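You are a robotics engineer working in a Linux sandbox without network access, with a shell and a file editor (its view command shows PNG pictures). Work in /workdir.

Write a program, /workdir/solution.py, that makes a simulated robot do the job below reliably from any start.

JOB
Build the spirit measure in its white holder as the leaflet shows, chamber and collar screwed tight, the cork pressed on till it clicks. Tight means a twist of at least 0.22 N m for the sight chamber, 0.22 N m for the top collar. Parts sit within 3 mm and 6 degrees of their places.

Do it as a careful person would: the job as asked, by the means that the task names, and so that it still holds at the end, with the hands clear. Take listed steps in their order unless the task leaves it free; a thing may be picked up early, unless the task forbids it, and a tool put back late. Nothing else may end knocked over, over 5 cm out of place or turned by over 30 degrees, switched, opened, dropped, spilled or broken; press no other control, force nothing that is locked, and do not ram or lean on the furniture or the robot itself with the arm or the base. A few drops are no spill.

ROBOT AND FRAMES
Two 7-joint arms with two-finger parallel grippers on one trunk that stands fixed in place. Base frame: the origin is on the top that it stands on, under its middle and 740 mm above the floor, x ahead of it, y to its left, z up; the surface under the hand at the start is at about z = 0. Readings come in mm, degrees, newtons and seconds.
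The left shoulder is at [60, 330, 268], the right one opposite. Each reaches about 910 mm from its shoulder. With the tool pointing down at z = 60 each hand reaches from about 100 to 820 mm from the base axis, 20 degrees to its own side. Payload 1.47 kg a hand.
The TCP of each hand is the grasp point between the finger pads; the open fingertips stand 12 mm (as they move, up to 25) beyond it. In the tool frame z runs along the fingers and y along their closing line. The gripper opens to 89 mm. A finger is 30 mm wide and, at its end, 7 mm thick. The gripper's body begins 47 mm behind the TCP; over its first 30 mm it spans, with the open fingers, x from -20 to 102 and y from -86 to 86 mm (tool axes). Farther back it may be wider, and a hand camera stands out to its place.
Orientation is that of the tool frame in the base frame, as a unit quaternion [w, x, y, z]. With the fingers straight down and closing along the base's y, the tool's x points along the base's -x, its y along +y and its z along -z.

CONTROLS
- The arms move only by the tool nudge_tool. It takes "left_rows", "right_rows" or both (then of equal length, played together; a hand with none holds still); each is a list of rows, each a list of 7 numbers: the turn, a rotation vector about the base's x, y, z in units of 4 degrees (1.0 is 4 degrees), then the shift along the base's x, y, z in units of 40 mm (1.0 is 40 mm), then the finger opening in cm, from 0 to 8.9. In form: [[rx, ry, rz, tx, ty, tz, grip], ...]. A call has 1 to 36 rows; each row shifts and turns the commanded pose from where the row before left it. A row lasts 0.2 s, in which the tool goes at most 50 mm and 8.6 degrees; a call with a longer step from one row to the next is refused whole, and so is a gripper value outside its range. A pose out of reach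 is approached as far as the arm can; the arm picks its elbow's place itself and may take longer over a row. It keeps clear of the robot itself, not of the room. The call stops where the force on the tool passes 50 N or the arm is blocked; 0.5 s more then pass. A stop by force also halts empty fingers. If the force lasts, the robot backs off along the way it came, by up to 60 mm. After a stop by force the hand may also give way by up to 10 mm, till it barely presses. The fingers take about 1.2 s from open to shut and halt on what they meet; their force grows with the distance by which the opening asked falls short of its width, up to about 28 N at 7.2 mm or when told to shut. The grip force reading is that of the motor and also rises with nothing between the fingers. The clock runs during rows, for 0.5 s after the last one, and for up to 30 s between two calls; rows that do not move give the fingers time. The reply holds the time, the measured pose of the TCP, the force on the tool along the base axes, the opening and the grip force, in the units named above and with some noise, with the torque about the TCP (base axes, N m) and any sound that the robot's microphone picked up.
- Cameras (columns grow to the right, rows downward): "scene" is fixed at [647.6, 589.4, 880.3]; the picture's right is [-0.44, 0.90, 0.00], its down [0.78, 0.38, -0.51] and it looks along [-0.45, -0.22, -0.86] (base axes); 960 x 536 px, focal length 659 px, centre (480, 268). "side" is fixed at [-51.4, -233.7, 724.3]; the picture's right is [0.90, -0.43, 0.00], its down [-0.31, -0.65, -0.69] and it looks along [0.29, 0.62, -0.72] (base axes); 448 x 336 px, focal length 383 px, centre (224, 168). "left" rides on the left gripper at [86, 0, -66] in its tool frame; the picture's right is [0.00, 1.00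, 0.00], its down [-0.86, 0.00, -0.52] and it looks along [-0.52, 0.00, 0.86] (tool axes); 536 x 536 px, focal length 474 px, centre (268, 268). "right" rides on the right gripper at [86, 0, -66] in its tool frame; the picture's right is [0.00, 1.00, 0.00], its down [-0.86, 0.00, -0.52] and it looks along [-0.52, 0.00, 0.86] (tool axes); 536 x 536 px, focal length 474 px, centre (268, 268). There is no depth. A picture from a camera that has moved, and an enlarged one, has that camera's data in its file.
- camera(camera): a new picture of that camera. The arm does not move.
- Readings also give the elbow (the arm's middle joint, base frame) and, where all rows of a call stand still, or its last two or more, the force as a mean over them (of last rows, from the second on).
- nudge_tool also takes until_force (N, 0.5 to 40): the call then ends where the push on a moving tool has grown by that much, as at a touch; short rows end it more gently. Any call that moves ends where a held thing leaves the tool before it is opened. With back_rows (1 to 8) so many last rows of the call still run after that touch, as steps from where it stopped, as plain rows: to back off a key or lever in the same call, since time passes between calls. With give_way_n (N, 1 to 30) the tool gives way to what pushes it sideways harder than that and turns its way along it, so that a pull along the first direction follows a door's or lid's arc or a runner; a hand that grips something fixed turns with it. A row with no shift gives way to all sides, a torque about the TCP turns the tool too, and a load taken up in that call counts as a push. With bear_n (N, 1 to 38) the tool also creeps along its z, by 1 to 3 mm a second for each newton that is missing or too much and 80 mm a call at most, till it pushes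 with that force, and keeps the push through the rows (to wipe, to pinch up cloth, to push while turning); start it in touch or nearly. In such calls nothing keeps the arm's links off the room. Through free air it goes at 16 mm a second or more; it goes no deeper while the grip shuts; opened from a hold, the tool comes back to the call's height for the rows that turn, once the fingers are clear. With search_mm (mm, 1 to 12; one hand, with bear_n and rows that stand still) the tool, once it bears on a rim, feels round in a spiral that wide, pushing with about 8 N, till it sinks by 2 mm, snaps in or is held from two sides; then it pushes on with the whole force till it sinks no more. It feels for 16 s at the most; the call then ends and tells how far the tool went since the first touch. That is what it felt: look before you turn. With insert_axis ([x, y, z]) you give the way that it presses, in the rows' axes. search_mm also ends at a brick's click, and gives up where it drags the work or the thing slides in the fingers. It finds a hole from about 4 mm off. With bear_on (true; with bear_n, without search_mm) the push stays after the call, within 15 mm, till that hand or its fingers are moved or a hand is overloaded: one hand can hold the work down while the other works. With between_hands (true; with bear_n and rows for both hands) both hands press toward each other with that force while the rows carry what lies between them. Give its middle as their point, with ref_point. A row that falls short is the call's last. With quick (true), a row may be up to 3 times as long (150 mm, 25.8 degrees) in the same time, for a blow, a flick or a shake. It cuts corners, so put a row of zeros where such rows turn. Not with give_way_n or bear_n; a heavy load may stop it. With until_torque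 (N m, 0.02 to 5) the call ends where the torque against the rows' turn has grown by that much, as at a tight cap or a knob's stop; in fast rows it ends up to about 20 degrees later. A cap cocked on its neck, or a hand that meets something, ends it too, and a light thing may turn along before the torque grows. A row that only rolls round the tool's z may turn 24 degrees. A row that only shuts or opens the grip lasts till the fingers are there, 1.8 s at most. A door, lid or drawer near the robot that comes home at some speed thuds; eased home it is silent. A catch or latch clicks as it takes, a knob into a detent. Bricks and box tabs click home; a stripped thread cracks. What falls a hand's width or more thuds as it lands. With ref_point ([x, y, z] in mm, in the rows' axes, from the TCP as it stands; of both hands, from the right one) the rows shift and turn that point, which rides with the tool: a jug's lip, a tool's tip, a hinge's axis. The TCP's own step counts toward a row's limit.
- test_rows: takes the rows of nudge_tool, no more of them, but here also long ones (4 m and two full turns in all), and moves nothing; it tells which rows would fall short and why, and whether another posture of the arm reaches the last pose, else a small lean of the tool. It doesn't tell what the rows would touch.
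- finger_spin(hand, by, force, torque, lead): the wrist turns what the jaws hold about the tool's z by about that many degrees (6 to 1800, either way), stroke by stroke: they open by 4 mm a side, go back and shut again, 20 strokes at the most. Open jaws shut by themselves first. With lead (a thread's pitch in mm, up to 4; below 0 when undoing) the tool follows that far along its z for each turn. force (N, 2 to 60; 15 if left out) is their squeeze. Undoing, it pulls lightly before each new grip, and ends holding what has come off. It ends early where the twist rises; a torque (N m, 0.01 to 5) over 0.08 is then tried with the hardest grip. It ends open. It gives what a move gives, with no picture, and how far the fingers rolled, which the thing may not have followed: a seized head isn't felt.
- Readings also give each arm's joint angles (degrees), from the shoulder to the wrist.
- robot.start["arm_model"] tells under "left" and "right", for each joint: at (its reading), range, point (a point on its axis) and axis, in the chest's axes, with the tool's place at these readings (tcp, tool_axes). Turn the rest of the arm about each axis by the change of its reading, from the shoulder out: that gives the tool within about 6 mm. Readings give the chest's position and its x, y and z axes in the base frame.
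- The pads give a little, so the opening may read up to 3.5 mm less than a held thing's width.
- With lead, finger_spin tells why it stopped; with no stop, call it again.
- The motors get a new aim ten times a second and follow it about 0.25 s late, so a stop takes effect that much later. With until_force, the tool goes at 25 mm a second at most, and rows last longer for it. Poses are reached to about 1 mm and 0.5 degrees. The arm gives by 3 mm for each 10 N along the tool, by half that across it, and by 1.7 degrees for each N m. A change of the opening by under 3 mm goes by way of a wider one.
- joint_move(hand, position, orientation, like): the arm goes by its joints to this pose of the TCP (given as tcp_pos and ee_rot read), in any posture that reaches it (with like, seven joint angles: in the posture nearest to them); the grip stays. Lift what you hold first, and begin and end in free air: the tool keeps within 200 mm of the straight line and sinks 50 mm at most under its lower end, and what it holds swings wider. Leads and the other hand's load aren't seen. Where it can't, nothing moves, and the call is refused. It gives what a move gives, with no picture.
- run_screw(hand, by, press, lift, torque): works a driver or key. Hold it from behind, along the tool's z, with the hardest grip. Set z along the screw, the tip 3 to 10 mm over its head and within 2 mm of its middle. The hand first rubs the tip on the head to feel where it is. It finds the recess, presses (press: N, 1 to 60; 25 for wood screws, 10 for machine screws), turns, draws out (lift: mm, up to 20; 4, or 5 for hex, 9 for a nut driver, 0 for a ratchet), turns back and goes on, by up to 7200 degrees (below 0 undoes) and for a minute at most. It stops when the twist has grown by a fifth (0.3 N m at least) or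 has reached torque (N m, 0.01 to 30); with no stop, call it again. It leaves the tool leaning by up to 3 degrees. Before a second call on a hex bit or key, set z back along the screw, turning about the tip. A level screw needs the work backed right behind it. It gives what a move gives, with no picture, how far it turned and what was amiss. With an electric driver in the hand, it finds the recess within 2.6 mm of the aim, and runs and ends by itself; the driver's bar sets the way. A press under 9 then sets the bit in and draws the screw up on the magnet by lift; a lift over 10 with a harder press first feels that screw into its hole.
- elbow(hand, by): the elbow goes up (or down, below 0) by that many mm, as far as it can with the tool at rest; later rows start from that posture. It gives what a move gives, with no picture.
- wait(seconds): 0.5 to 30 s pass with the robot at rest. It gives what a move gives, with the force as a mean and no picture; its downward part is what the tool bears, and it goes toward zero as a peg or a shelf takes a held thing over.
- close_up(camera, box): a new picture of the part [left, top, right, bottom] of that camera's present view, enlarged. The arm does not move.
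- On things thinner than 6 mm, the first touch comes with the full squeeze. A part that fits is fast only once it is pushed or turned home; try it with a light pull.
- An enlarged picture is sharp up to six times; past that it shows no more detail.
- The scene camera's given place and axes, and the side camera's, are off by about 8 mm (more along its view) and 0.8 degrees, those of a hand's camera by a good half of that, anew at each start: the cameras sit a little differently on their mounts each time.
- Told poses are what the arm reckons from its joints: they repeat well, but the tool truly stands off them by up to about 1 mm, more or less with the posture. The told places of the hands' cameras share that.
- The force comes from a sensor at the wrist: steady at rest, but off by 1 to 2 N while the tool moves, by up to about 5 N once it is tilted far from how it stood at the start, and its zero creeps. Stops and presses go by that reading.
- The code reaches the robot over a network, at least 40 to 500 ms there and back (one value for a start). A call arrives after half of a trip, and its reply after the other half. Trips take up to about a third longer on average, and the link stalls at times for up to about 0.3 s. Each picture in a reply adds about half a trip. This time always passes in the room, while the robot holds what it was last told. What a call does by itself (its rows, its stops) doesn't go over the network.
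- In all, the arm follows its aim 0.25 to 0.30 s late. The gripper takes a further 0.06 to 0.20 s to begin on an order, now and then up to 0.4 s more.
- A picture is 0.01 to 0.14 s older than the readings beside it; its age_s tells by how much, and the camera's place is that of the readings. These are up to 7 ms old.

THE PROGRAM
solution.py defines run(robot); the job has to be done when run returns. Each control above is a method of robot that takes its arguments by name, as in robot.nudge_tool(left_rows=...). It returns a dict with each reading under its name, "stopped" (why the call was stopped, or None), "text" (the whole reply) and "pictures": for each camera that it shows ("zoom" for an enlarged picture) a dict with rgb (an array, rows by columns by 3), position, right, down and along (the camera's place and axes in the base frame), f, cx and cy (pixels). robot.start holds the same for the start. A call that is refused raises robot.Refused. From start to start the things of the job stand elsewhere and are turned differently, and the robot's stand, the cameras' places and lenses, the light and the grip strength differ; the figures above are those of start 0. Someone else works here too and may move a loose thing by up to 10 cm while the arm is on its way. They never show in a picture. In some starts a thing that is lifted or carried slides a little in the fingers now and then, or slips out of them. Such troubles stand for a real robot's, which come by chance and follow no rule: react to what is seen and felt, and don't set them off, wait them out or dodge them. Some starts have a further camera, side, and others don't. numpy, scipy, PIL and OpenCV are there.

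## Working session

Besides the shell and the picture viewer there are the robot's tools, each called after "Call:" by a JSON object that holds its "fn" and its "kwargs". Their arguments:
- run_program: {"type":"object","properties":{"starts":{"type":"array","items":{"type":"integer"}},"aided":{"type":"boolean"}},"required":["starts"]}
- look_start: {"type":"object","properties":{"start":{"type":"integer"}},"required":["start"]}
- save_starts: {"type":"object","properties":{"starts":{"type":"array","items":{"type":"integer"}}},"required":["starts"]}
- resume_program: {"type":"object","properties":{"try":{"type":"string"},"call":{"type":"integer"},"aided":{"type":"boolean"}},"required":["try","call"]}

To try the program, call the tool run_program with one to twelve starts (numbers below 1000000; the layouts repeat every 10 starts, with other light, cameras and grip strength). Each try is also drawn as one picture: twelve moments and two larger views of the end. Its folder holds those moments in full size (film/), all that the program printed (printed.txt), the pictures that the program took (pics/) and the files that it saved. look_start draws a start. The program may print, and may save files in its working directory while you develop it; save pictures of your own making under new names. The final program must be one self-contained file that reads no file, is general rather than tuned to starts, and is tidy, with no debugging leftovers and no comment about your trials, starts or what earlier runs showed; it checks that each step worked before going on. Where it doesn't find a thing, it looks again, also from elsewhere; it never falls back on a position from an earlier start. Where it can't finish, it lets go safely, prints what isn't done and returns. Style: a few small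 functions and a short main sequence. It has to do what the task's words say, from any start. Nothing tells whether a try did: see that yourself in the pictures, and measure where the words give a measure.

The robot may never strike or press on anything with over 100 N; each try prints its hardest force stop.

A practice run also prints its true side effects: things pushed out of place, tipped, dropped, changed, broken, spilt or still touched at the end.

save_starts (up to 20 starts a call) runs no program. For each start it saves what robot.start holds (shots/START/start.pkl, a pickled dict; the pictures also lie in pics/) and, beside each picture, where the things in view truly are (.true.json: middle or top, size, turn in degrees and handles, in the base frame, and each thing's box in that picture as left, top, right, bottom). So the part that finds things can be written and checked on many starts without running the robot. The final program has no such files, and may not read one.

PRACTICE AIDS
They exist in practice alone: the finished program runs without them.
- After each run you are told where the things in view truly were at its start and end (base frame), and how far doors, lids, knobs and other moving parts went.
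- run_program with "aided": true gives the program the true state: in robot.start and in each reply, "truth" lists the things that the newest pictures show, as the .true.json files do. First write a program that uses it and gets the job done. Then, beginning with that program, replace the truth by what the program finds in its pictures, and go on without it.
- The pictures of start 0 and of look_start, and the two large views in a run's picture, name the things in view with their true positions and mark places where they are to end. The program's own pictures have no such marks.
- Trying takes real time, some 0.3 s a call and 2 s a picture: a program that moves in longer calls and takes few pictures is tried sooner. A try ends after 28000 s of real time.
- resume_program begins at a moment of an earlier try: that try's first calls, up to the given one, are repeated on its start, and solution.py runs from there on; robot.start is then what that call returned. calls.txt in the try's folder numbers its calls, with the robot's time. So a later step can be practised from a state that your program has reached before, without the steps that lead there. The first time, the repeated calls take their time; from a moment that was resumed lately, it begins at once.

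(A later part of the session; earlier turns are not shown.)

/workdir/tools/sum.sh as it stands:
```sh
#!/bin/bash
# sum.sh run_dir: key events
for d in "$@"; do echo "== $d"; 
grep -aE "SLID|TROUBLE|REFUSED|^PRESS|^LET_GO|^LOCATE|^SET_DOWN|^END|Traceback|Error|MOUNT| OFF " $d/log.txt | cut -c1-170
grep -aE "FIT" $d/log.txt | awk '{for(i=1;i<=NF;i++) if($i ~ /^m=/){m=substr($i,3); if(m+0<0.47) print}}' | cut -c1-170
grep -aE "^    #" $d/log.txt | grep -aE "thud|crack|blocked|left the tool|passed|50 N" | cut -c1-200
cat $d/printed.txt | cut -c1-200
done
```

```bash
cd /workdir && cat src/j_build.py src/x_dev.py src/y_resume.py tools/mk.sh
```

```text
# ---------------------------------------------------------------- building

def seat_pose(part):
    """Where a part belongs, given where its base stands."""
    base = part.base
    R = base.R if base.base is None else upright(base) @ base.R
    return base.world(UP * (part.seat - base.seat)), R


def mouth_of(part):
    """Where a part first meets its base."""
    return part.base.world(UP * part.base.shape.height)


def sits(part, beside=2.5, above=1.8, tilt=5):
    """Whether a part is so near its seat."""
    off = part.p - seat_pose(part)[0]
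    return norm(off[:2]) < beside and -1.8 < off[2] < above and lean(part.R) < tilt


def perches(part):
    """The poses in which a part may sit on the measure: home, just set on, or a ring hanging askew."""
    p, R = seat_pose(part)
    askew = [(mouth_of(part) + Q @ [1, 0, -6.5], Q @ turn(1, 30)) for Q in turn(2, np.arange(0, 360, 60))]
    return [(p, R), (p + 9 * UP, R)] + (askew if part.shape.height < 12 else [])


def seen_on_measure(eye, part, views):
    """Finds how a part sits on the measure; if it is not there, its place is unknown."""
    others = eye.hand.room.known(part)
    match = best_fit(part, perches(part), views, others, freedom(part, 2, 4, 8))
    pale = part.fixing == 'rubber' and max(view.redness(part, others) for view in views) < .45
    if match < SURE or pale or not sits(part, 15, 45, 60):
        part.p = None
    return part.p is not None


def measure(eye, part):
    """Checks how a part has come to sit on the measure; from further sides if one picture leaves doubt."""
    part.p, part.R = seat_pose(part)[0] + UP * 9 * (part.loose and part.fixing == 'thread'), upright(part) @ part.R
    view, pose = eye.close(part.middle, part.shape.size + 30), (part.p, part.R)
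    if best_fit(part, [pose], [view], eye.hand.room.known(part), freedom(part, .8, 1.5, 2)) < SURE or not sits(part, above=11):
        part.p, part.R = pose
        if not seen_on_measure(eye, part, look_round(eye, part, (200, 200))):
            raise Trouble(f'the {part.name} is not seen on the measure')


def sight_base(eye, part, view, built):
    """Fits what the part goes onto, along with what is fast on that."""
    base, loose = part.base, [thing for thing in built if thing.name in ('spring', 'plunger')]
    group = [base] if base in loose or not built else [thing for thing in built if thing not in loose]
    poses = [(thing.p, thing.R) for thing in group]
    if fit(group, [view], [.8, .8, .3, .3, .3, .5], eye.hand.room.known(*group)) < LIKELY - .07:
        raise Trouble(f'the {base.name} is not as it was left')
    for thing, (p, _) in zip(group, poses):
        thing.p = np.r_[thing.p[:2], thing.seat]


def line_up(eye, part, built, height):
    """Brings the held part just over this height above its base, by a picture that shows both."""
    hand = eye.hand
    for look in (True, False):
        yaw = 0 if built else heading(part.base.R[:, 0]) - heading(part.R[:, 0])
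        hand.glide(*onto(hand, np.r_[mouth_of(part)[:2], height + (8 if look else 4)], yaw), pace=4, until_force=4)
        if look:
            view = eye.close((part.middle + mouth_of(part)) / 2, part.shape.size + 28 + part.p[2] - mouth_of(part)[2])
            check_grip(eye, part, view)
            sight_base(eye, part, view, built)


def ease_down(eye, part):
    """Lowers a seal over its spigot. Where its rim catches it tips, and is then shifted towards its high side."""
    hand, mouth = eye.hand, mouth_of(part)
    for z in (mouth[2] - 3, mouth[2] - 5.5, part.seat + 6):
        hand.glide(*onto(hand, np.r_[mouth[:2], z]), pace=1)
        try:
            check_grip(eye, part)
        except Trouble:
            return
        if lean(part.R) > 3:
            mouth = mouth - unit(part.R[:, 2] * [1, 1, 0]) * min(lean(part.R) / 10, .8)


def insert(eye, part, built):
    """Lowers a rigid part till it rests in or on its base."""
    for _ in range(3):
        line_up(eye, part, built, mouth_of(part)[2])
        lower(eye.hand, part.seat - 2, 9 if part.fixing == 'click' else 4)
        if part.p[2] < (mouth_of(part)[2] - 1.5 if part.fixing == 'thread' else part.seat + 5):
            return
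    raise Trouble(f'the {part.name} does not go onto the {part.base.name}')


def put_on(eye, part, built):
    """Carries the held part to the measure, sets it on and lets it go."""
    hand, top = eye.hand, max(thing.top for thing in [part.base, *built])
    yaws = range(0, 360, 15) if built else [heading(part.base.R[:, 0]) - heading(part.R[:, 0])]
    room = hand.clearance([onto(hand, seat_pose(part)[0], yaw) for yaw in yaws], part, part.base, *built)
    hand.go([onto(hand, np.r_[part.base.p[:2], top + 8], yaw) for yaw in yaws], np.where(room > 0, 8 * short(room, 14), np.inf), 22, part)
    check_grip(eye, part)
    hand.heard = ''
    if part.hold.aside:
        line_up(eye, part, built, top - 3)
    elif part.fixing == 'rubber':
        line_up(eye, part, built, mouth_of(part)[2])
        ease_down(eye, part)
    else:
        insert(eye, part, built)
    release(hand)


def screw(eye, part):
    """Turns a part that has been set on till it is tight."""
    hand = eye.hand
    hand.jaws(part.hold.opening)
    part.R = upright(part) @ part.R
    poses = [grasp(part, tool(yaw)) for yaw in range(0, 360, 30)]
    if not hand.glide(*poses[hand.go(poses, rise=60, target=part)], pace=4, until_force=5):
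        raise Trouble(f'something is in the way of the fingers at the {part.name}')
    for _ in range(4):
        reply = hand.call('finger_spin', hand=hand.side, by=1260, force=15, torque=TIGHT, lead=3)
        hand.aim, hand.grip = (hand.p, hand.R), hand.gap
        if reply['stopped']:
            part.loose = 'rose to the torque' not in reply['stopped']
            break
    rise(hand)


def press(eye, part):
    """Pushes a part home with the fingertips, one of them on its highest side."""
    hand = eye.hand
    hand.jaws(2 * part.shape.outline[:, 0].min() + (.4 if part.fixing == 'rubber' else -6))
    home = seat_pose(part)[0] + UP * (part.shape.height + tip(hand.gap))
    yaws = heading(part.R[:, 2]) + np.arange(90, 450, 180 if lean(part.R) > 4 else 30)
    hand.go([(home + UP * 34, tool(yaw)) for yaw in yaws], rise=30, target=part)
    hand.glide(home + UP * (part.top - part.seat - part.shape.height + 4), pace=4, until_force=4)
    hand.glide(home - UP * 5, pace=1, until_force=14)
    rise(hand)


def add(eye, part, built):
    """Brings one part home from wherever it is, step by step as the pictures show it."""
    for _ in range(7):
        if sits(part) and not part.loose:
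            return
        if part.fixing == 'thread' and sits(part, 3, 11, 6):
            screw(eye, part)
        elif part.fixing in ('rubber', 'click') and sits(part, 3, 11, 12):
            press(eye, part)
        elif pick(eye, part):
            put_on(eye, part, built)
        else:
            set_down(eye)
            continue
        if part.fixing == 'click' and 'snap' in eye.hand.heard:
            part.loose = False
        measure(eye, part)
    raise Trouble(f'the {part.name} does not go home')


def review(eye, part, built):
    """After a setback: sees whether the part has got onto the measure, and whether the loose parts on top are still there."""
    pose, (part.p, part.R) = (part.p, part.R), seat_pose(part)
    views = look_round(eye, part, (260, 260), 150)
    if not seen_on_measure(eye, part, views) and pose[0] is not None and pose[0][2] < 40:
        part.p, part.R = pose
    for thing in built[::-1]:
        covered = any(other.base is thing or other.fixing == 'thread' and other.seat >= thing.seat - 6 for other in built)
        if not covered and not (seen_on_measure(eye, thing, views) and sits(thing, 4, 5, 12)):
            built.remove(thing)


def locate(eye, holder, parts, built):
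    """Looks the table over, and finds the holder and the parts that are not built in."""
    room = eye.hand.room
    eye.hand.jaws(89)
    survey = Survey(overviews(eye, 12 * (eye.hand.whim % 3 == 2)), eye.hand.arm.shoulder)
    room.chart(survey.bare | survey.mat)
    if holder.p is None:
        find_holder(eye, holder, survey)
    else:
        review(eye, next(part for part in parts if part not in built), built)
    survey.learn(holder, *built)
    for part in sorted(set(parts) - set(built), key=lambda part: (-abs(part.tint[1]) - part.shape.size / 1000, part.seat)):
        if part.p is None or part.floor < 40:
            find_part(eye, part, survey)
        if part.p is not None:
            survey.learn(part)
    room.bare = survey.bare
    room.chart(survey.bare | survey.mat)


def let_go(eye):
    """Puts down whatever the hand still holds, and lifts the hand clear."""
    hand, part = eye.hand, eye.hand.held
    with suppress(Trouble):
        rise(hand, 40)
        if part:
            if hand.gap < hand.grip + 1.5:
                check_grip(eye, part)
            set_down(eye)
    if hand.held:
        hand.held, part.p, part.squash[1] = None, None, 1


def run(robot):
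    holder, built = make_holder(), []
    parts = make_parts(holder)
    room = Room([holder, *parts])
    eye = Eye(Hand(robot, 'left', room))
    with suppress(Trouble):
        Hand(robot, 'right', room).go([(np.array([330., -520, 400]), tool(yaw)) for yaw in (90, 120, 150, 180)])
    for eye.hand.whim in range(12):
        try:
            locate(eye, holder, parts, built)
            for part in (part for part in parts if part not in built):
                if part.p is None:
                    raise Trouble(f'the {part.name} was not found')
                add(eye, part, built)
                built.append(part)
            return rise(eye.hand, 60)
        except Trouble as why:
            print('Setback:', why)
            let_go(eye)
    print('Not done:', ', '.join(part.name for part in parts if part not in built))


# ---- development only
import pickle, time, sys, traceback
np.set_printoptions(precision=1,suppress=True,linewidth=250)
_f=open('log.txt','w'); _T0=time.time(); DEV=dict(all={},n=0,calls=0,truth=[],t=0,fits=[],depth=0,eye=None)
def log(*a): print(*a,file=_f,flush=True)
NAMES={'valve body':'valve body','spring':'valve spring','plunger':'plunger','lower seal':'chamber seal','upper seal':'chamber seal','sight chamber':'sight chamber','top collar':'top collar','size ring':'size ring','cork':'bottle cork'}
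class Spy:
    def __init__(s,r): s._r=r; s.start=r.start; s.Refused=r.Refused
    def __getattr__(s,k):
        def f(**a):
            DEV['calls']+=1
            try: r=getattr(s._r,k)(**a)
            except s._r.Refused as e: log('    REFUSED',k,np.round(a.get('like',0)),e); raise
            if r.get('truth') and r.get('pictures'):
                DEV['truth']=r['truth']
                for x in r['truth']: DEV['all'][x['name'],tuple(np.round(np.array(x['centre'])/15)) if 'seal' in x['name'] and 'centre' in x else 0]=x
            if k=='test_rows' and 'short' in r['text']: log('    test_rows',r['text'][:200])
            if 'left_tcp_pos' in r and k!='test_rows':
                DEV['t']=r['t']; h=a.get('hand') or ('right' if 'right_rows' in a else 'left'); R=Rot.from_quat(np.roll(r[h+'_ee_rot'],-1)).as_matrix()
                log(f"    #{DEV['calls']} {r['t']:.0f}s {k[:5]} {a.get('until_force','')} p={np.array(r[h+'_tcp_pos'])} lean={180-lean(R):.0f} yaw={heading(-R[:,0]):.0f} gap={r[h+'_finger_gap']} g={r[h+'_gripper_force']} F={np.array(r[h+'_contact_force'])}",('q=%s'%np.round(r[h+'_joint angles']).astype(int)+(' OFF %s'%np.round(a['like']) if np.abs(np.subtract(a['like'],r[h+'_joint angles'])).max()>20 else '') if k=='joint_move' else ''),(r['stopped'] or '')[:90],r.get('heard') or '',r.get('fingers rolled') or '')
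            return r
        return f
def draw(view,things,others,tag):
    im=(255*(view.rgb/255.)**.75).astype(np.uint8).copy()
    try: P,N=view.outline(things,others,1.2)
    except Exception: P=np.zeros((0,3))
    for q in view.project(P): cv2.circle(im,tuple(np.round(q*16).astype(int)),12,(0,255,0),-1,cv2.LINE_AA,4)
    im=im[::-1,::-1,::-1].copy(); cv2.putText(im,tag,(3,28),0,.5,(0,255,255),1)
    DEV['n']+=1; cv2.imwrite(f"v{DEV['n']:03d}.jpg",im,[1,80])
def tell(tag,m,things,views,others,p0):
    t=things[0]; tr=[x for x in DEV['truth'] if x['name']==NAMES.get(t.name)]; s=''
    if tr:
        c=t.world((t.shape.rims.max(0)+t.shape.rims.min(0))/2); x=min(tr,key=lambda x:norm(c-x['centre'])); s=f"ERR={c-x['centre']} tilt={x['tilt']}"
    log(f"  FIT {tag} {t.name} v{DEV['n']+1} m={m:.2f} p={t.p} d={t.p-p0} lean={lean(t.R):.1f} yaw={heading(t.R[:,0]):.0f}",s)
    for v in views[:4]: draw(v,things,others,f'{tag} {t.name} {m:.2f}')
_fit=fit
def fit(things,views,spread,others=(),*a,**k):
    p0=things[0].p.copy(); m=_fit(things,views,spread,others,*a,**k); who=sys._getframe(1).f_code.co_name
    if who=='best_fit': DEV['fits'].append(round(m,2))
    elif who!='check_grip' or spread[0]<1: tell(who,m,things,views,others,p0)
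    return m
_best=best_fit
def best_fit(thing,poses,views,others,*a,**k):
    DEV['fits']=[]; m=_best(thing,poses,views,others,*a,**k); tell(sys._getframe(1).f_code.co_name+str(DEV['fits']).replace(' ',''),m,[thing],views,others,poses[0][0])
    if thing.name=='holder': log('  MOUNT',np.round(views[0].mount*100)); pickle.dump([dict(rgb=v.rgb,f=v.f,centre=v.centre,axes=v.axes,at=v.at,mount=v.mount,fing=[(f.shape.boxes,f.R,f.p) for f in v.fingers]) for v in views]+[(thing.p,thing.R),DEV['truth']],open('cal.pkl','wb'))
    return m
_red=View.redness
def redness(s,t,o): r=_red(s,t,o); log(f'  RED {r:.2f}'); return r
View.redness=redness
_search=Survey.search
def search(s,thing):
    r=_search(s,thing); log('  SEARCH',thing.name,[(round(float(p[1]),2),*p[0][:2].astype(int).tolist(),int(lean(p[2][0][1]))) for p in r[:4]]); return r
Survey.search=search
def traced(name):
    f=globals()[name]
    def g(*a,**k):
        part=next((x.name for x in a if isinstance(x,Thing)),'')
        log(f"{name.upper()} {part} call {DEV['calls']} t={DEV['t']:.0f} real={time.time()-_T0:.0f}")
        if name=='locate': DEV['all']={}
        if name in('add','locate'):
            e=a[0]; pickle.dump(dict(things=[(t.p,t.R) for t in e.hand.room.things],inland=np.float16(e.hand.room.inland),bare=e.hand.room.bare,grip=e.hand.grip,aim=e.hand.aim,mount=e.mount,built=[t.name for t in (a[2] if name=='add' else a[3])],loose=[t.loose for t in e.hand.room.things],whim=e.hand.whim,start={k:v for k,v in e.hand.robot.start.items() if k in('arm_model','pictures','chest position')}),open(f"state_{DEV['calls']}.pkl",'wb'))
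        try: r=f(*a,**k)
        except Trouble as e: log(f'  TROUBLE in {name}: {e}'); raise
        if name=='locate': room=a[0].hand.room; cv2.imwrite(f"chart_{DEV['calls']}.png",np.clip(128-room.inland*4,0,255).astype(np.uint8)[::-1,::-1])
        return r
    globals()[name]=g
for _n in 'locate add pick set_down put_on press screw let_go review'.split(): traced(_n)
_ov=overviews
def overviews(eye,offset):
    T={}; views=_ov(eye,offset)
    pickle.dump(dict(views=[vdict(v) for v,_ in views],truth=list(DEV['all'].values()),holder=(eye.hand.room.things[0].p,eye.hand.room.things[0].R)),open(f"survey_{DEV['calls']}.pkl",'wb')); return views
def vdict(v): return dict(rgb=v.rgb,f=v.f,centre=v.centre,axes=v.axes,at=v.at,mount=v.mount.copy(),fing=[(f.shape.boxes,f.R,f.p) for f in v.fingers])
_cg=check_grip
def check_grip(eye,part,view=None):
    p,R=part.p,part.R; _cg(eye,part,view); a=np.degrees(np.arccos(min(1,R[:,2]@part.R[:,2]))); d=(part.middle-p-R@part.shape.middle)@eye.hand.R
    if norm(d)>2 or a>4: log('  SLID',part.name,d,round(a,1))
_run=run
def run(robot):
    try: _run(Spy(robot))
    except Exception: log(traceback.format_exc()); raise
    import resource; log(f"END t={DEV['t']:.0f} real={time.time()-_T0:.0f} calls={DEV['calls']} mem={resource.getrusage(0).ru_maxrss//1000}"); print(f"t={DEV['t']:.0f} real={time.time()-_T0:.0f} calls={DEV['calls']}")

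def restore(robot,path):
    st=pickle.load(open(path,'rb')); robot=Spy(robot); robot.start={**robot.start,**st['start']}
    holder=make_holder(); parts=make_parts(holder); room=Room([holder,*parts])
    for t,(p,R) in zip(room.things,st['things']): t.p,t.R=p,R
    for t,l in zip(room.things,st.get('loose',[])): t.loose=l
    room.inland=np.float64(st['inland']); room.bare=st['bare']
    hand=Hand(robot,'left',room); hand.grip=st['grip']; hand.aim=st['aim']; eye=Eye(hand); eye.mount[:]=st['mount']
    return robot,eye,holder,parts,parts[:st['built']] if isinstance(st['built'],int) else [p for p in parts if p.name in st['built']]
def truth(eye,name):
    r=eye.hand.robot.camera(camera='left'); log('  TRUTH',[(np.round(x['centre'],1).tolist(),x.get('tilt')) for x in r.get('truth',[]) if x['name']==name])
def run(robot):
    try: experiment(robot)
    except Exception: log(traceback.format_exc())
    log(f"END t={DEV['t']:.0f} real={time.time()-_T0:.0f} calls={DEV['calls']}")
#!/bin/bash
# mk.sh [extra files]: development build; mk.sh final: the clean program
cd /workdir
if [ "$1" = final ]; then cat src/[a-j]_*.py > solution.py; else cat src/[a-j]_*.py src/x_dev.py "$@" > solution.py; fi
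python3 -m py_compile solution.py && python3 -m pyflakes solution.py 2>/dev/null | head
```

```bash
cd /workdir && tools/sum.sh runs/032_start104 runs/032_start107 | cut -c1-200
```

```text
== runs/032_start104
LOCATE holder call 2 t=4 real=2
  MOUNT [-235.  388.  666.   16.  -14.  -33.]
  TROUBLE in pick: the valve body is not in the fingers
  TROUBLE in add: the valve body is not in the fingers
LET_GO  call 97 t=194 real=252
LOCATE holder call 99 t=196 real=255
LET_GO  call 175 t=342 real=405
LOCATE holder call 176 t=346 real=406
SET_DOWN  call 230 t=449 real=491
  TROUBLE in put_on: the valve body does not go onto the holder
  TROUBLE in add: the valve body does not go onto the holder
LET_GO  call 267 t=502 real=532
SET_DOWN  call 268 t=503 real=533
LOCATE holder call 278 t=517 real=544
  TROUBLE in pick: the valve body is not in the fingers
  TROUBLE in add: the valve body is not in the fingers
LET_GO  call 331 t=619 real=635
LOCATE holder call 333 t=620 real=636
    #399 748s joint  p=[354.4  12.6 135.4] lean=0 yaw=60 gap=88.5 g=0.1 F=[-0.4  0.3 -0.2] q=[ 39   0   8 133   0  47 -73] OFF [ 63.   0. -16. 133.   0.  47. -73.]   
LET_GO  call 411 t=775 real=763
LOCATE holder call 412 t=779 real=765
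  SLID valve body [0.6 1.2 5. ] 1.8
SET_DOWN  call 465 t=887 real=849
  TROUBLE in put_on: the valve body does not go onto the holder
  TROUBLE in add: the valve body does not go onto the holder
LET_GO  call 502 t=939 real=888
SET_DOWN  call 503 t=940 real=890
LOCATE holder call 513 t=956 real=901
  SLID plunger [-2.  -0.2  1.2] 0.9
  SLID upper seal [ 0.5 -0.8  2.1] 0.1
  SLID upper seal [ 0.8 -0.9 -3.9] 8.0
  SLID upper seal [ 0.3 -1.   2. ] 6.4
END t=1560 real=1419 calls=803 mem=584
  FIT seen_on_measure[0.17,0.18,0.16,0.16,0.19,0.18,0.19,0.18,0.19,0.18,0.21,0.19] valve body v24 m=0.21 p=[307.7 307.   18. ] d=[ 1.5  6.4 12. ] lean=10.4 yaw=1 ERR=[164
  FIT inspect[0.2,0.21,0.22,0.2,0.17,0.18,0.15,0.17,0.17,0.17,0.19,0.19,0.2,0.2,0.21,0.21] valve body v28 m=0.21 p=[120.8 177.2  25.5] d=[-1.6  1.2 -2.6] lean=103.1 yaw=1
  FIT inspect[0.17,0.18,0.17,0.19,0.17,0.18,0.17,0.2,0.18,0.16,0.17,0.18,0.2,0.18,0.2,0.18] valve body v30 m=0.20 p=[147.2 168.3  21.5] d=[ 13.2 -19.7  21.5] lean=95.1 ya
  FIT inspect[0.22,0.2,0.19,0.21,0.18,0.19,0.18,0.19,0.16,0.17,0.19,0.15,0.22,0.21,0.2,0.2] valve body v32 m=0.22 p=[172.8 176.3  -1.7] d=[-1.2  0.3 -1.7] lean=3.6 yaw=12
  FIT inspect[0.23,0.24,0.26,0.22,0.18,0.19,0.15,0.17,0.18,0.19,0.19,0.18,0.27,0.23,0.2,0.24] valve body v34 m=0.27 p=[135.5 196.9  23.7] d=[ 0.1 -2.2 -4.4] lean=100.6 ya
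  FIT inspect[0.16,0.16,0.17,0.17,0.14,0.15,0.16,0.15,0.15,0.13,0.13,0.15,0.18,0.16,0.16,0.17] valve body v36 m=0.18 p=[119.8 170.3   3.5] d=[-2.2 -1.7  3.5] lean=1.4 yaw
  FIT inspect[0.17,0.17,0.2,0.17,0.22,0.23,0.22,0.21,0.23,0.21,0.22,0.21] valve body v38 m=0.23 p=[176.7 151.3   9.8] d=[14.7 -8.7  9.8] lean=75.5 yaw=78 ERR=[  0.7 -21.1
  FIT seen_on_measure[0.18,0.18,0.18,0.17,0.19,0.17,0.2,0.17,0.19,0.16,0.19,0.17] valve body v42 m=0.19 p=[306.7 299.2  17.1] d=[ 0.5 -1.4 11.1] lean=1.4 yaw=179 ERR=[150
  FIT inspect[0.29,0.32,0.3,0.26,0.31,0.31,0.32,0.31] valve body v46 m=0.32 p=[366.1 186.9   5.3] d=[-1.9 -3.1  5.3] lean=6.1 yaw=-90 ERR=[218.7  -1.7  10.7] tilt=76
  FIT seen_on_measure[0.17,0.14,0.17,0.15,0.2,0.15,0.17,0.16,0.19,0.17,0.18,0.15] valve body v63 m=0.19 p=[305.2 301.8  16.5] d=[-0.4  0.8 10.5] lean=3.0 yaw=1 ERR=[-33.9
  FIT seen_on_measure[0.22,0.2,0.19,0.19,0.18,0.21,0.19,0.16,0.23,0.21,0.22,0.22] valve body v68 m=0.23 p=[312.6 296.8   3. ] d=[ 7.1 -4.1 -3. ] lean=8.7 yaw=-0 ERR=[-58.
  FIT inspect[0.23,0.24,0.22,0.25,0.21,0.23,0.2,0.21,0.21,0.23,0.21,0.23,0.25,0.22,0.22,0.22] valve body v72 m=0.25 p=[355.3  33.5  29.3] d=[-0.9 -0.4  1.2] lean=105.3 ya
  FIT inspect[0.21,0.23,0.21,0.24,0.19,0.21,0.19,0.19,0.19,0.22,0.2,0.2,0.23,0.23,0.23,0.22] valve body v74 m=0.23 p=[383.5  47.9  21.3] d=[-2.5 -1.7 -6.9] lean=99.8 yaw=
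  FIT inspect[0.2,0.21,0.21,0.21,0.2,0.19,0.21,0.23,0.18,0.22,0.21,0.21,0.23,0.21,0.22,0.2] valve body v76 m=0.23 p=[333.   -7.5  29.6] d=[-35.    2.5  29.6] lean=108.7 y
  FIT inspect[0.19,0.2,0.18,0.19,0.23,0.22,0.23,0.22,0.19,0.18,0.18,0.19,0.22,0.23,0.21,0.23] valve body v78 m=0.23 p=[335.5  32.7  23.9] d=[-14.5  12.7  23.9] lean=97.3 
  FIT inspect[0.2,0.21,0.19,0.19,0.16,0.2,0.2,0.18,0.21,0.19,0.21,0.2,0.22,0.19,0.22,0.21] valve body v80 m=0.22 p=[378.9 -23.1  21.9] d=[-13.1 -21.1  21.9] lean=96.7 yaw
  FIT inspect[0.2,0.19,0.18,0.19,0.19,0.18,0.19,0.19] valve body v82 m=0.19 p=[352.2   4.4  27.9] d=[-0.  -3.7 -0.2] lean=101.8 yaw=-44 ERR=[-3.8 14.7 -8. ] tilt=76
  FIT seen_on_measure[0.17,0.16,0.17,0.16,0.19,0.16,0.18,0.16,0.19,0.17,0.19,0.15] valve body v88 m=0.19 p=[307.1 298.6  16.8] d=[ 1.5 -2.3 10.8] lean=3.5 yaw=-178 ERR=[-
  FIT seen_on_measure[0.18,0.18,0.22,0.2,0.19,0.17,0.18,0.16,0.2,0.19,0.21,0.19] valve body v107 m=0.21 p=[308.  295.5  -1.6] d=[ 2.1 -5.3 -7.6] lean=4.3 yaw=-2 ERR=[-33.
  FIT sight_base valve body v172 m=0.46 p=[305.  302.1   5.9] d=[-1.5  0.4 -0.1] lean=3.9 yaw=0 ERR=[ 1.   2.1 -0.3] tilt=0
    #96 194s nudge  p=[101.7 205.7 150.5] lean=30 yaw=90 gap=20.7 g=0.1 F=[ 0.   0.  -0.5]  stopped in row 5 (left hand): the held thing left the tool; the commanded pose is now the   
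    #332 620s nudge  p=[348.5  98.4 149.1] lean=0 yaw=30 gap=20.7 g=0.1 F=[0.1 0.6 0.2]  stopped in row 1 (left hand): the held thing left the tool; the commanded pose is now the   
Setback: the valve body is not in the fingers
Setback: the valve body was not found
Setback: the valve body does not go onto the holder
Setback: the valve body is not in the fingers
Setback: the valve body was not found
Setback: the valve body does not go onto the holder
t=1560 real=1419 calls=803
== runs/032_start107
LOCATE holder call 2 t=5 real=3
  MOUNT [ 165. -286.  -92.    3.  -22.    3.]
LET_GO  call 108 t=209 real=287
LOCATE holder call 109 t=218 real=291
  SLID valve body [0.  0.  2.3] 0.1
SET_DOWN  call 196 t=364 real=437
SET_DOWN  call 219 t=396 real=460
  SLID lower seal [ 1.  -0.7 -2.8] 5.2
  SLID lower seal [ 2.8 -0.1 -0.9] 8.9
  SLID lower seal [ 2.5 -0.5 -1.4] 8.4
  SLID lower seal [-0.7 -0.   5.6] 1.2
  SLID upper seal [ 2.1 -0.3 -2.3] 1.4
  SLID upper seal [ 0.9 -0.5  2.4] 17.1
  SLID upper seal [ 0.5 -0.3  1. ] 9.5
END t=850 real=888 calls=434 mem=557
  FIT inspect[0.04,0.05,0.06,0.05,0.05,0.05,0.05,0.05,0.04,0.05,0.05,0.05,0.06,0.06,0.06,0.06] valve body v15 m=0.06 p=[237.3 285.8   4.4] d=[-0.7 -2.2  4.4] lean=2.4 yaw
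  FIT inspect[0.3,0.28,0.28,0.28,0.3,0.28,0.28,0.3] valve body v17 m=0.30 p=[426.8 428.1   5.8] d=[-3.2  2.1  5.8] lean=5.1 yaw=-24 ERR=[173.1 211.6   5.1] tilt=0
  FIT inspect[0.14,0.15,0.13,0.15,0.13,0.12,0.15,0.14,0.13,0.12,0.12,0.12,0.15,0.15,0.15,0.14] valve body v19 m=0.15 p=[275.6 419.1   9.6] d=[ 1.6 -6.9  3.6] lean=3.4 yaw
  FIT inspect[0.13,0.14,0.13,0.13,0.14,0.13,0.12,0.11,0.14,0.16,0.14,0.14,0.16,0.16,0.15,0.15] valve body v21 m=0.16 p=[314.3 466.9  15.2] d=[ 8.3 12.9  9.2] lean=74.9 ya
  FIT inspect[0.14,0.12,0.13,0.12,0.15,0.14,0.15,0.13] valve body v23 m=0.15 p=[550.7 234.3  25.9] d=[ 1.1  6.3 -2.2] lean=106.5 yaw=-66 ERR=[262.1  13.1 -17. ] tilt=0
  FIT inspect[0.15,0.15,0.16,0.15,0.14,0.13,0.15,0.14,0.15,0.13,0.15,0.15,0.14,0.14,0.14,0.14] valve body v25 m=0.14 p=[325.  445.9   8.8] d=[-1.   1.9  2.8] lean=3.1 yaw
  FIT seen_on_measure[0.16,0.14,0.15,0.16,0.19,0.17,0.16,0.17,0.19,0.17,0.16,0.17] valve body v33 m=0.19 p=[304.6 402.6  13.3] d=[-1.   2.   7.3] lean=5.4 yaw=1 ERR=[ 50.
  FIT pick spring v47 m=0.43 p=[228.3 416.3   7.1] d=[ 0.6  0.1 -0.3] lean=89.5 yaw=87 ERR=[1.3 0.2 0.3] tilt=90
  FIT check_grip lower seal v66 m=0.45 p=[253.7 619.5 101. ] d=[ 0.  0. -0.] lean=2.5 yaw=165 ERR=[-2.4  0.5 -3. ] tilt=5
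  FIT check_grip lower seal v71 m=0.44 p=[305.5 402.4  61.3] d=[ 0.4 -0.1  0.8] lean=8.2 yaw=-165 ERR=[-0.1  0.6 -0.8] tilt=11
  FIT check_grip lower seal v74 m=0.27 p=[306.5 402.1  53.2] d=[0.1 0.1 0.1] lean=8.1 yaw=-165 ERR=[1.1 1.  7.1] tilt=0
  FIT check_grip lower seal v75 m=0.42 p=[305.5 401.5  46.7] d=[-0. -0.  0.] lean=1.1 yaw=-165 ERR=[0.5 0.5 0.7] tilt=0
  FIT check_grip upper seal v89 m=0.26 p=[305.4 399.5 119.2] d=[-0.  -0.1  0. ] lean=5.2 yaw=135 ERR=[ 1.3 -1.3  6.2] tilt=17
Setback: the valve body was not found
t=850 real=888 calls=434
```

```bash
cd /workdir && d=runs/032_start104; awk '/^ADD valve body/{c++} c>=1' $d/log.txt | head -150 | cut -c1-230 | grep -av "joint  p" | head -80
```

```text
ADD valve body call 84 t=167 real=229
PICK valve body call 84 t=167 real=229
    #85 175s nudge  p=[226.2 584.3 127.1] lean=0 yaw=-90 gap=44.0 g=0.0 F=[ 0.   0.5 -0.4]    
    #90 185s nudge 5 p=[102.  218.4  87.9] lean=30 yaw=90 gap=44.0 g=0.1 F=[-0.2  1.1 -0.2]    
  FIT pick valve body v23 m=0.62 p=[101.8 222.6  -0.2] d=[-0.4 -0.  -0.2] lean=0.0 yaw=172 ERR=[ 1.5  0.5 -0.2] tilt=0
    #92 186s nudge  p=[101.7 219.1  84. ] lean=30 yaw=90 gap=44.0 g=0.0 F=[ 0.   0.5 -0.2]    
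    #93 188s nudge 4 p=[101.4 222.7  68.8] lean=30 yaw=90 gap=44.0 g=0.0 F=[-0.5  0.4  0. ]    
    #94 190s nudge  p=[102.3 223.2  69.3] lean=30 yaw=90 gap=28.3 g=27.4 F=[-0.1  0.1  0. ]    
    #95 192s nudge  p=[101.6 223.5  83.1] lean=30 yaw=90 gap=28.3 g=27.4 F=[ 0.1  0.4 -1.4]    
    #96 194s nudge  p=[101.7 205.7 150.5] lean=30 yaw=90 gap=20.7 g=0.1 F=[ 0.   0.  -0.5]  stopped in row 5 (left hand): the held thing left the tool; the commanded pose is now the   
  TROUBLE in pick: the valve body is not in the fingers
  TROUBLE in add: the valve body is not in the fingers
LET_GO  call 97 t=194 real=252
    #98 196s nudge  p=[101.3 195.  189.1] lean=30 yaw=90 gap=20.7 g=0.0 F=[-0.1  0.7 -0.5]    
LOCATE holder call 99 t=196 real=255
    #100 198s nudge  p=[101.3 194.9 188.9] lean=30 yaw=90 gap=88.5 g=0.0 F=[ 0.1  0.7 -0.4]    
REVIEW valve body call 132 t=244 real=292
  FIT seen_on_measure[0.17,0.18,0.16,0.16,0.19,0.18,0.19,0.18,0.19,0.18,0.21,0.19] valve body v24 m=0.21 p=[307.7 307.   18. ] d=[ 1.5  6.4 12. ] lean=10.4 yaw=1 ERR=[164.6 116.7  22.6] tilt=76
  SEARCH lower seal [(0.61, 318, 418, 0), (0.56, 308, 498, 0), (0.15, 168, 184, 0), (0.07, 286, 514, 0)]
  SEARCH upper seal [(0.56, 308, 498, 0), (0.15, 168, 184, 0), (0.07, 286, 514, 0), (0.04, 332, 520, 0)]
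  SEARCH size ring [(0.3, 424, 284, 0), (0.26, 170, 180, 0), (0.15, 436, 268, 0), (0.12, 142, 204, 0)]
  FIT inspect[0.78,0.78] size ring v26 m=0.78 p=[426.1 280.4  -0.6] d=[-0.2 -0.3 -0.6] lean=0.2 yaw=0 ERR=[ 1.1  0.4 -1.1] tilt=0
  SEARCH cork [(0.47, 210, 302, 0), (0.36, 132, 176, 95), (0.36, 172, 190, 95), (0.32, 138, 208, 95)]
  SEARCH plunger [(0.49, 168, 180, 0), (0.48, 366, 550, 0), (0.4, 142, 180, 90), (0.37, 150, 160, 90)]
  SEARCH valve body [(0.53, 150, 176, 103), (0.48, 134, 188, 0), (0.44, 174, 176, 0), (0.44, 162, 192, 103)]
  FIT inspect[0.2,0.21,0.22,0.2,0.17,0.18,0.15,0.17,0.17,0.17,0.19,0.19,0.2,0.2,0.21,0.21] valve body v28 m=0.21 p=[120.8 177.2  25.5] d=[-1.6  1.2 -2.6] lean=103.1 yaw=102 ERR=[  0.1  -3.6 -10.6] tilt=76
  FIT inspect[0.17,0.18,0.17,0.19,0.17,0.18,0.17,0.2,0.18,0.16,0.17,0.18,0.2,0.18,0.2,0.18] valve body v30 m=0.20 p=[147.2 168.3  21.5] d=[ 13.2 -19.7  21.5] lean=95.1 yaw=-169 ERR=[-14.7  11.   -1.6] tilt=76
  FIT inspect[0.22,0.2,0.19,0.21,0.18,0.19,0.18,0.19,0.16,0.17,0.19,0.15,0.22,0.21,0.2,0.2] valve body v32 m=0.22 p=[172.8 176.3  -1.7] d=[-1.2  0.3 -1.7] lean=3.6 yaw=121 ERR=[21.1 -1.5  3. ] tilt=76
  FIT inspect[0.23,0.24,0.26,0.22,0.18,0.19,0.15,0.17,0.18,0.19,0.19,0.18,0.27,0.23,0.2,0.24] valve body v34 m=0.27 p=[135.5 196.9  23.7] d=[ 0.1 -2.2 -4.4] lean=100.6 yaw=69 ERR=[17.1 10.4 -2.4] tilt=76
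  FIT inspect[0.16,0.16,0.17,0.17,0.14,0.15,0.16,0.15,0.15,0.13,0.13,0.15,0.18,0.16,0.16,0.17] valve body v36 m=0.18 p=[119.8 170.3   3.5] d=[-2.2 -1.7  3.5] lean=1.4 yaw=-6 ERR=[-23.1 -14.6   8.5] tilt=76
  FIT inspect[0.17,0.17,0.2,0.17,0.22,0.23,0.22,0.21,0.23,0.21,0.22,0.21] valve body v38 m=0.23 p=[176.7 151.3   9.8] d=[14.7 -8.7  9.8] lean=75.5 yaw=78 ERR=[  0.7 -21.1  -7.9] tilt=76
  SEARCH top collar [(0.49, 250, 122, 0), (0.44, 132, 172, 90), (0.44, 148, 188, 112), (0.38, 168, 182, 0)]
  SEARCH sight chamber [(0.48, 156, 184, 0), (0.4, 370, 190, 0), (0.38, 172, 172, 0), (0.36, 140, 170, 0)]
  SEARCH spring [(0.53, 134, 210, 90), (0.48, 122, 164, 90), (0.48, 168, 194, 90), (0.45, 160, 168, 90)]
  FIT inspect[0.6,0.6,0.61,0.45,0.59,0.59,0.6,0.6,0.5,0.49,0.57,0.58] spring v40 m=0.60 p=[225.7 561.4   0.5] d=[-0.3 -0.1  0.5] lean=0.3 yaw=-148 ERR=[0.7 0.4 0.5] tilt=0
LET_GO  call 175 t=342 real=405
    #176 346s nudge  p=[225.6 583.7 167.1] lean=0 yaw=-90 gap=88.5 g=0.0 F=[ 0.1  0.6 -0.5]    
LOCATE holder call 176 t=346 real=406
REVIEW valve body call 198 t=376 real=430
  FIT seen_on_measure[0.18,0.18,0.18,0.17,0.19,0.17,0.2,0.17,0.19,0.16,0.19,0.17] valve body v42 m=0.19 p=[306.7 299.2  17.1] d=[ 0.5 -1.4 11.1] lean=1.4 yaw=179 ERR=[150.9 113.7  22.1] tilt=76
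  SEARCH lower seal [(0.59, 308, 498, 0), (0.58, 320, 418, 0), (0.04, 310, 458, 0), (0.03, 302, 398, 0)]
  SEARCH upper seal [(0.59, 308, 498, 0), (0.07, 302, 398, 0), (0.03, 310, 458, 0), (0.03, 332, 522, 0)]
  SEARCH size ring [(0.24, 426, 286, 0), (0.13, 424, 266, 0), (0.03, 370, 190, 0), (0.03, 444, 276, 0)]
  FIT inspect[0.78,0.78] size ring v44 m=0.78 p=[426.2 280.4  -0.3] d=[ 0.1 -0.  -0.3] lean=0.2 yaw=0 ERR=[ 1.2  0.3 -0.8] tilt=0
  SEARCH cork [(0.41, 210, 302, 0), (0.25, 298, 394, 95), (0.24, 406, 432, 0), (0.24, 320, 524, 95)]
  SEARCH plunger [(0.45, 366, 550, 0), (0.25, 372, 188, 0), (0.24, 426, 486, 90), (0.24, 372, 388, 90)]
  SEARCH valve body [(0.28, 368, 190, 0), (0.26, 152, 186, 76), (0.2, 310, 366, 0), (0.2, 308, 346, 103)]
  FIT inspect[0.29,0.32,0.3,0.26,0.31,0.31,0.32,0.31] valve body v46 m=0.32 p=[366.1 186.9   5.3] d=[-1.9 -3.1  5.3] lean=6.1 yaw=-90 ERR=[218.7  -1.7  10.7] tilt=76
  FIT inspect[0.56,0.51,0.59,0.53,0.17,0.15,0.15,0.15,0.22,0.21,0.21,0.23,0.58,0.53,0.56,0.52] valve body v48 m=0.58 p=[123.2 187.9  10.9] d=[-2.2 -5.2 -0.5] lean=75.8 yaw=-44 ERR=[  4.5  -1.9 -12.8] tilt=76
  SEARCH top collar [(0.52, 250, 122, 0), (0.13, 238, 678, 0), (0.13, 368, 190, 0), (0.12, -28, 606, 0)]
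  SEARCH sight chamber [(0.41, 368, 192, 0), (0.19, 288, 278, 0), (0.18, 320, 302, 0), (0.18, 330, 328, 0)]
  SEARCH spring [(0.32, 226, 562, 0), (0.21, 306, 374, 90), (0.2, 234, 106, 0), (0.19, 142, 170, 90)]
ADD valve body call 219 t=427 real=478
PICK valve body call 219 t=427 real=478
    #220 436s nudge  p=[212.  186.  117.9] lean=20 yaw=180 gap=44.0 g=0.0 F=[-0.7  0.1 -0.7]    
    #223 441s nudge 5 p=[186.8 180.2  66.7] lean=46 yaw=173 gap=44.0 g=0.1 F=[-0.5  0.2 -0.4]    
  FIT pick valve body v50 m=0.61 p=[122.9 187.8  10.7] d=[-0.3 -0.1 -0.2] lean=75.8 yaw=-44 ERR=[  4.1  -2.  -13. ] tilt=76
    #225 442s nudge  p=[184.7 180.4  63.3] lean=46 yaw=173 gap=44.0 g=0.2 F=[-0.7 -0.2 -0.9]    
    #226 445s nudge 4 p=[175.1 181.6  39.2] lean=46 yaw=173 gap=44.0 g=0.1 F=[-0.5 -0.1 -0.4]    
    #227 446s nudge  p=[175.4 181.7  39.3] lean=46 yaw=173 gap=37.2 g=27.8 F=[-0.6 -0.2 -0.2]    
    #228 448s nudge  p=[175.7 181.   53.5] lean=46 yaw=173 gap=37.2 g=27.8 F=[-0.3  0.2 -1.5]    
    #229 449s nudge  p=[202.6 178.6 117.7] lean=46 yaw=173 gap=37.2 g=27.4 F=[-0.9 -0.1 -1.6]    
  FIT check_grip valve body v51 m=0.61 p=[150.3 185.   89.7] d=[-0.   0.   0.1] lean=76.1 yaw=-47 ERR=[  3.6  -2.7 -13.1] tilt=76
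SET_DOWN  call 230 t=449 real=491
  FIT check_grip valve body v52 m=0.56 p=[351.1  84.3  48.2] d=[-0.1 -0.2  0. ] lean=1.1 yaw=86 ERR=[ 1.5 12.3  0.1] tilt=0
    #237 460s nudge 3 p=[349.4  84.2  82.9] lean=31 yaw=-81 gap=37.2 g=27.7 F=[-0.5  0.2 -1.1]    
    #238 461s nudge 3 p=[350.3  84.1  62.8] lean=32 yaw=-81 gap=37.2 g=27.7 F=[ 0.1  0.7 -1. ]    
    #239 464s nudge 3 p=[350.2  84.1  58.5] lean=32 yaw=-81 gap=37.2 g=27.8 F=[-0.4  0.6 -0.6]  stopped in row 7 (left hand): the force on the tool changed by as much as was asked; the c  
    #240 465s nudge  p=[350.3  84.1  58.5] lean=32 yaw=-81 gap=44.0 g=0.0 F=[ 0.   0.5 -0.1]    
    #241 467s nudge  p=[352.8  63.3 131.3] lean=31 yaw=-81 gap=44.0 g=0.0 F=[-0.1  0.8  0.1]    
```

```bash
cd /workdir && d=runs/032_start104; awk '/^ADD valve body/{c++} c>=2' $d/log.txt | head -130 | cut -c1-250 | head -75
```

```text
ADD valve body call 219 t=427 real=478
PICK valve body call 219 t=427 real=478
    #220 436s nudge  p=[212.  186.  117.9] lean=20 yaw=180 gap=44.0 g=0.0 F=[-0.7  0.1 -0.7]    
    #221 437s joint  p=[209.  177.2 118.6] lean=46 yaw=173 gap=44.0 g=0.1 F=[-0.7  0.3 -0.8] q=[ 18  -3  10 144  16  83  13]   
    #223 441s nudge 5 p=[186.8 180.2  66.7] lean=46 yaw=173 gap=44.0 g=0.1 F=[-0.5  0.2 -0.4]    
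  FIT pick valve body v50 m=0.61 p=[122.9 187.8  10.7] d=[-0.3 -0.1 -0.2] lean=75.8 yaw=-44 ERR=[  4.1  -2.  -13. ] tilt=76
    #225 442s nudge  p=[184.7 180.4  63.3] lean=46 yaw=173 gap=44.0 g=0.2 F=[-0.7 -0.2 -0.9]    
    #226 445s nudge 4 p=[175.1 181.6  39.2] lean=46 yaw=173 gap=44.0 g=0.1 F=[-0.5 -0.1 -0.4]    
    #227 446s nudge  p=[175.4 181.7  39.3] lean=46 yaw=173 gap=37.2 g=27.8 F=[-0.6 -0.2 -0.2]    
    #228 448s nudge  p=[175.7 181.   53.5] lean=46 yaw=173 gap=37.2 g=27.8 F=[-0.3  0.2 -1.5]    
    #229 449s nudge  p=[202.6 178.6 117.7] lean=46 yaw=173 gap=37.2 g=27.4 F=[-0.9 -0.1 -1.6]    
  FIT check_grip valve body v51 m=0.61 p=[150.3 185.   89.7] d=[-0.   0.   0.1] lean=76.1 yaw=-47 ERR=[  3.6  -2.7 -13.1] tilt=76
SET_DOWN  call 230 t=449 real=491
    #231 451s joint  p=[218.  176.4 155. ] lean=46 yaw=173 gap=37.2 g=27.4 F=[-0.6 -0.2 -1.6] q=[  6  -6  21 140  16  90  13]   
    #232 454s joint  p=[290.5 128.5 166.1] lean=36 yaw=-133 gap=37.2 g=28.4 F=[-0.1 -0.2 -1. ] q=[ 30   3   9 124   3  88  82]   
    #233 456s joint  p=[355.8  46.8 193.9] lean=30 yaw=-82 gap=37.2 g=28.2 F=[-0.2  0.5 -1.1] q=[ 72  12 -22 108 -11  86 152]   
    #234 457s joint  p=[352.6  70.7 107.7] lean=30 yaw=-82 gap=37.2 g=27.6 F=[-0.4  0.4 -1. ] q=[ 70  16 -22 119 -11  72 152]   
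  FIT check_grip valve body v52 m=0.56 p=[351.1  84.3  48.2] d=[-0.1 -0.2  0. ] lean=1.1 yaw=86 ERR=[ 1.5 12.3  0.1] tilt=0
    #237 460s nudge 3 p=[349.4  84.2  82.9] lean=31 yaw=-81 gap=37.2 g=27.7 F=[-0.5  0.2 -1.1]    
    #238 461s nudge 3 p=[350.3  84.1  62.8] lean=32 yaw=-81 gap=37.2 g=27.7 F=[ 0.1  0.7 -1. ]    
    #239 464s nudge 3 p=[350.2  84.1  58.5] lean=32 yaw=-81 gap=37.2 g=27.8 F=[-0.4  0.6 -0.6]  stopped in row 7 (left hand): the force on the tool changed by as much as was asked; the c  
    #240 465s nudge  p=[350.3  84.1  58.5] lean=32 yaw=-81 gap=44.0 g=0.0 F=[ 0.   0.5 -0.1]    
    #241 467s nudge  p=[352.8  63.3 131.3] lean=31 yaw=-81 gap=44.0 g=0.0 F=[-0.1  0.8  0.1]    
PICK valve body call 241 t=467 real=503
    #242 470s joint  p=[347.3  97.8 151.7] lean=0 yaw=-150 gap=44.0 g=0.1 F=[-0.4  0.4 -0.2] q=[ 29 -13  10 144   2  49  67]   
    #244 474s nudge 5 p=[347.   98.1  87.8] lean=1 yaw=-150 gap=44.0 g=0.1 F=[-0.2  0.3 -0.4]    
  FIT pick valve body v53 m=0.53 p=[348.7  99.9  -0.1] d=[ 0.6  1.6 -0.3] lean=0.3 yaw=87 ERR=[ 0.9 13.2 -0.1] tilt=0
    #246 475s nudge  p=[348.  100.2  83.3] lean=0 yaw=-150 gap=44.0 g=0.0 F=[ 0.1  0.7 -0.2]    
    #247 477s nudge 4 p=[348.3  99.8  65.1] lean=1 yaw=-150 gap=44.0 g=0.1 F=[-0.4  0.3 -0.1]    
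    #248 479s nudge  p=[348.3  99.8  65.2] lean=1 yaw=-150 gap=28.8 g=27.6 F=[-0.3  0.4  0.2]    
    #249 481s nudge  p=[348.6  99.8  79.2] lean=1 yaw=-150 gap=28.8 g=27.6 F=[ 0.   0.3 -1.1]    
    #250 483s nudge  p=[348.2  99.9 149.3] lean=1 yaw=-150 gap=28.8 g=27.6 F=[-0.3  0.5 -0.9]    
  FIT check_grip valve body v54 m=0.57 p=[348.4 100.3  83.8] d=[-0.   0.1 -0. ] lean=0.1 yaw=87 ERR=[ 0.8 13.8 -0.3] tilt=0
PUT_ON valve body call 251 t=483 real=513
    #252 487s joint  p=[305.9 300.3 154.4] lean=1 yaw=124 gap=28.8 g=27.4 F=[-0.3  0.4 -1.3] q=[  6 -43   0 165   1  57 -50]   
    #253 488s joint  p=[306.4 299.8 114.4] lean=1 yaw=123 gap=28.8 g=27.9 F=[-0.6  0.8 -1.2] q=[  7 -37   0 169   1  47 -51]   
  FIT check_grip valve body v55 m=0.60 p=[307.1 301.2  48.7] d=[ 0.  0. -0.] lean=0.4 yaw=-0 ERR=[13.4  1.  -0.3] tilt=0
    #256 490s nudge 4 p=[306.4 300.   92.7] lean=1 yaw=123 gap=28.8 g=27.0 F=[-0.1  0.5 -1.4]    
  FIT check_grip valve body v56 m=0.64 p=[306.6 301.4  27.1] d=[-0.1 -0.1 -0. ] lean=0.0 yaw=0 ERR=[13.   1.4  0.1] tilt=0
  FIT sight_base holder v57 m=0.71 p=[305.7 300.9  -0. ] d=[-0.5  0.3 -0. ] lean=0.3 yaw=-0 
    #258 492s nudge 4 p=[305.6 300.2  88.3] lean=0 yaw=123 gap=28.8 g=26.9 F=[-0.4  0.5 -1.5]    
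    #259 494s nudge 4 p=[306.8 300.   85.2] lean=0 yaw=123 gap=28.8 g=27.6 F=[-0.4  0.2 -0.2]  stopped in row 2 (left hand): the force on the tool changed by as much as was asked; the c  
    #260 495s nudge 4 p=[305.6 299.1  92.6] lean=1 yaw=123 gap=28.8 g=27.5 F=[-0.3  0.4 -1.1]    
  FIT check_grip valve body v58 m=0.61 p=[306.2 300.7  27.3] d=[-0.1 -0.1 -0. ] lean=0.3 yaw=-0 ERR=[13.5  0.5  0.3] tilt=0
  FIT sight_base holder v59 m=0.72 p=[305.8 300.9   0.1] d=[ 0.1 -0.1  0.1] lean=0.5 yaw=-0 
    #262 496s nudge 4 p=[305.2 299.5  88.3] lean=1 yaw=123 gap=28.8 g=28.0 F=[-0.3  0.5 -1. ]    
    #263 498s nudge 4 p=[305.3 299.3  85.5] lean=1 yaw=123 gap=28.8 g=27.5 F=[-0.1  0.2  0.3]  stopped in row 2 (left hand): the force on the tool changed by as much as was asked; the c  
    #264 499s nudge 4 p=[306.3 299.7  92.5] lean=1 yaw=123 gap=28.8 g=27.6 F=[-0.3  0.3 -1.5]    
  FIT check_grip valve body v60 m=0.64 p=[306.3 301.3  27.1] d=[ 0.  0. -0.] lean=0.3 yaw=-0 ERR=[12.8  1.1  0.1] tilt=0
  FIT sight_base holder v61 m=0.71 p=[305.6 301.   -0. ] d=[-0.2  0.1 -0. ] lean=0.5 yaw=-0 
    #266 501s nudge 4 p=[306.2 299.7  88.1] lean=1 yaw=123 gap=28.8 g=27.3 F=[ 0.1  0.2 -1. ]    
    #267 502s nudge 4 p=[306.7 299.6  85.4] lean=1 yaw=123 gap=28.8 g=27.6 F=[-0.6  0.2 -0.2]  stopped in row 2 (left hand): the force on the tool changed by as much as was asked; the c  
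  TROUBLE in put_on: the valve body does not go onto the holder
  TROUBLE in add: the valve body does not go onto the holder
LET_GO  call 267 t=502 real=532
    #268 503s nudge  p=[305.8 300.  125.2] lean=1 yaw=123 gap=28.8 g=27.2 F=[-0.2  0.4 -1.4]    
SET_DOWN  call 268 t=503 real=533
    #269 505s joint  p=[305.4 300.3 164.9] lean=1 yaw=123 gap=28.8 g=27.9 F=[-0.4  0.1 -1.1] q=[  7 -44   0 164   0  60 -51]   
    #270 507s joint  p=[347.   97.3 155.3] lean=1 yaw=48 gap=28.8 g=27.4 F=[-0.1  0.7 -0.9] q=[ 35 -14   4 144   2  49 -95]   
    #271 508s joint  p=[347.   97.4 115.3] lean=1 yaw=48 gap=28.8 g=28.0 F=[-0.5  0.6 -0.7] q=[ 35  -9   4 147   2  42 -95]   
  FIT check_grip valve body v62 m=0.57 p=[348.5  98.4  49.9] d=[ 0.1 -0.1  0. ] lean=0.3 yaw=-75 ERR=[  4.9 -11.8  -0.1] tilt=0
    #274 510s nudge 3 p=[346.9  97.4  89.2] lean=1 yaw=48 gap=28.8 g=27.1 F=[-0.4  0.6 -1.5]    
    #275 512s nudge 3 p=[347.2  97.3  69. ] lean=1 yaw=48 gap=28.8 g=27.6 F=[ 0.1  0.4 -1.2]    
    #276 514s nudge 3 p=[347.2  97.4  65.3] lean=1 yaw=48 gap=28.8 g=27.5 F=[-0.5  0.4  0.1]  stopped in row 7 (left hand): the force on the tool changed by as much as was asked; the c  
    #277 516s nudge  p=[347.1  97.4  65.2] lean=1 yaw=48 gap=44.0 g=0.1 F=[-0.3  0.7 -0.4]    
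    #278 517s nudge  p=[346.7  97.1 141. ] lean=1 yaw=48 gap=44.0 g=0.0 F=[-0.6  0.9 -0.3]    
LOCATE holder call 278 t=517 real=544
    #279 519s nudge  p=[346.7  97.1 140.7] lean=1 yaw=48 gap=88.8 g=0.0 F=[-0.4  1.  -0.7]    
    #280 521s joint  p=[413.4 333.4 192.4] lean=6 yaw=146 gap=88.8 g=0.1 F=[-0.3  0.7 -0.4] q=[ -5 -16   5 138   0  63 -34]   
    #281 524s joint  p=[307.1 543.4 251.3] lean=13 yaw=-113 gap=88.8 g=0.2 F=[-0.4  0.6 -0.6] q=[-45 -18   6 130  -3  81  28]   
    #282 526s joint  p=[102.3 614.3 315. ] lean=21 yaw=-14 gap=88.8 g=0.0 F=[-0.5  0.6 -1. ] q=[-84 -22   8 122  -6  98  90]   
    #283 528s joint  p=[-66.9 529.5 381.4] lean=28 yaw=90 gap=88.8 g=0.1 F=[-0.2  0.6 -1. ] q=[-124  -24   10  115   -8  115  152]   
    #285 530s joint  p=[ 22.2 576.5 380.8] lean=28 yaw=60 gap=88.8 g=0.1 F=[-0.6  0.2 -0.6] q=[-97 -23   8 114 -11 113 148]   
    #286 531s joint  p=[128.6 584.2 380.4] lean=28 yaw=30 gap=88.8 g=0.0 F=[-0.3  0.2 -1.2] q=[-72 -22   9 113 -13 112 143]   
    #288 533s joint  p=[350.2 676.6 380.5] lean=28 yaw=0 gap=88.8 g=0.0 F=[-0.5  0.1 -1.1] q=[-41  14   2  74 -19 113 137]   
```

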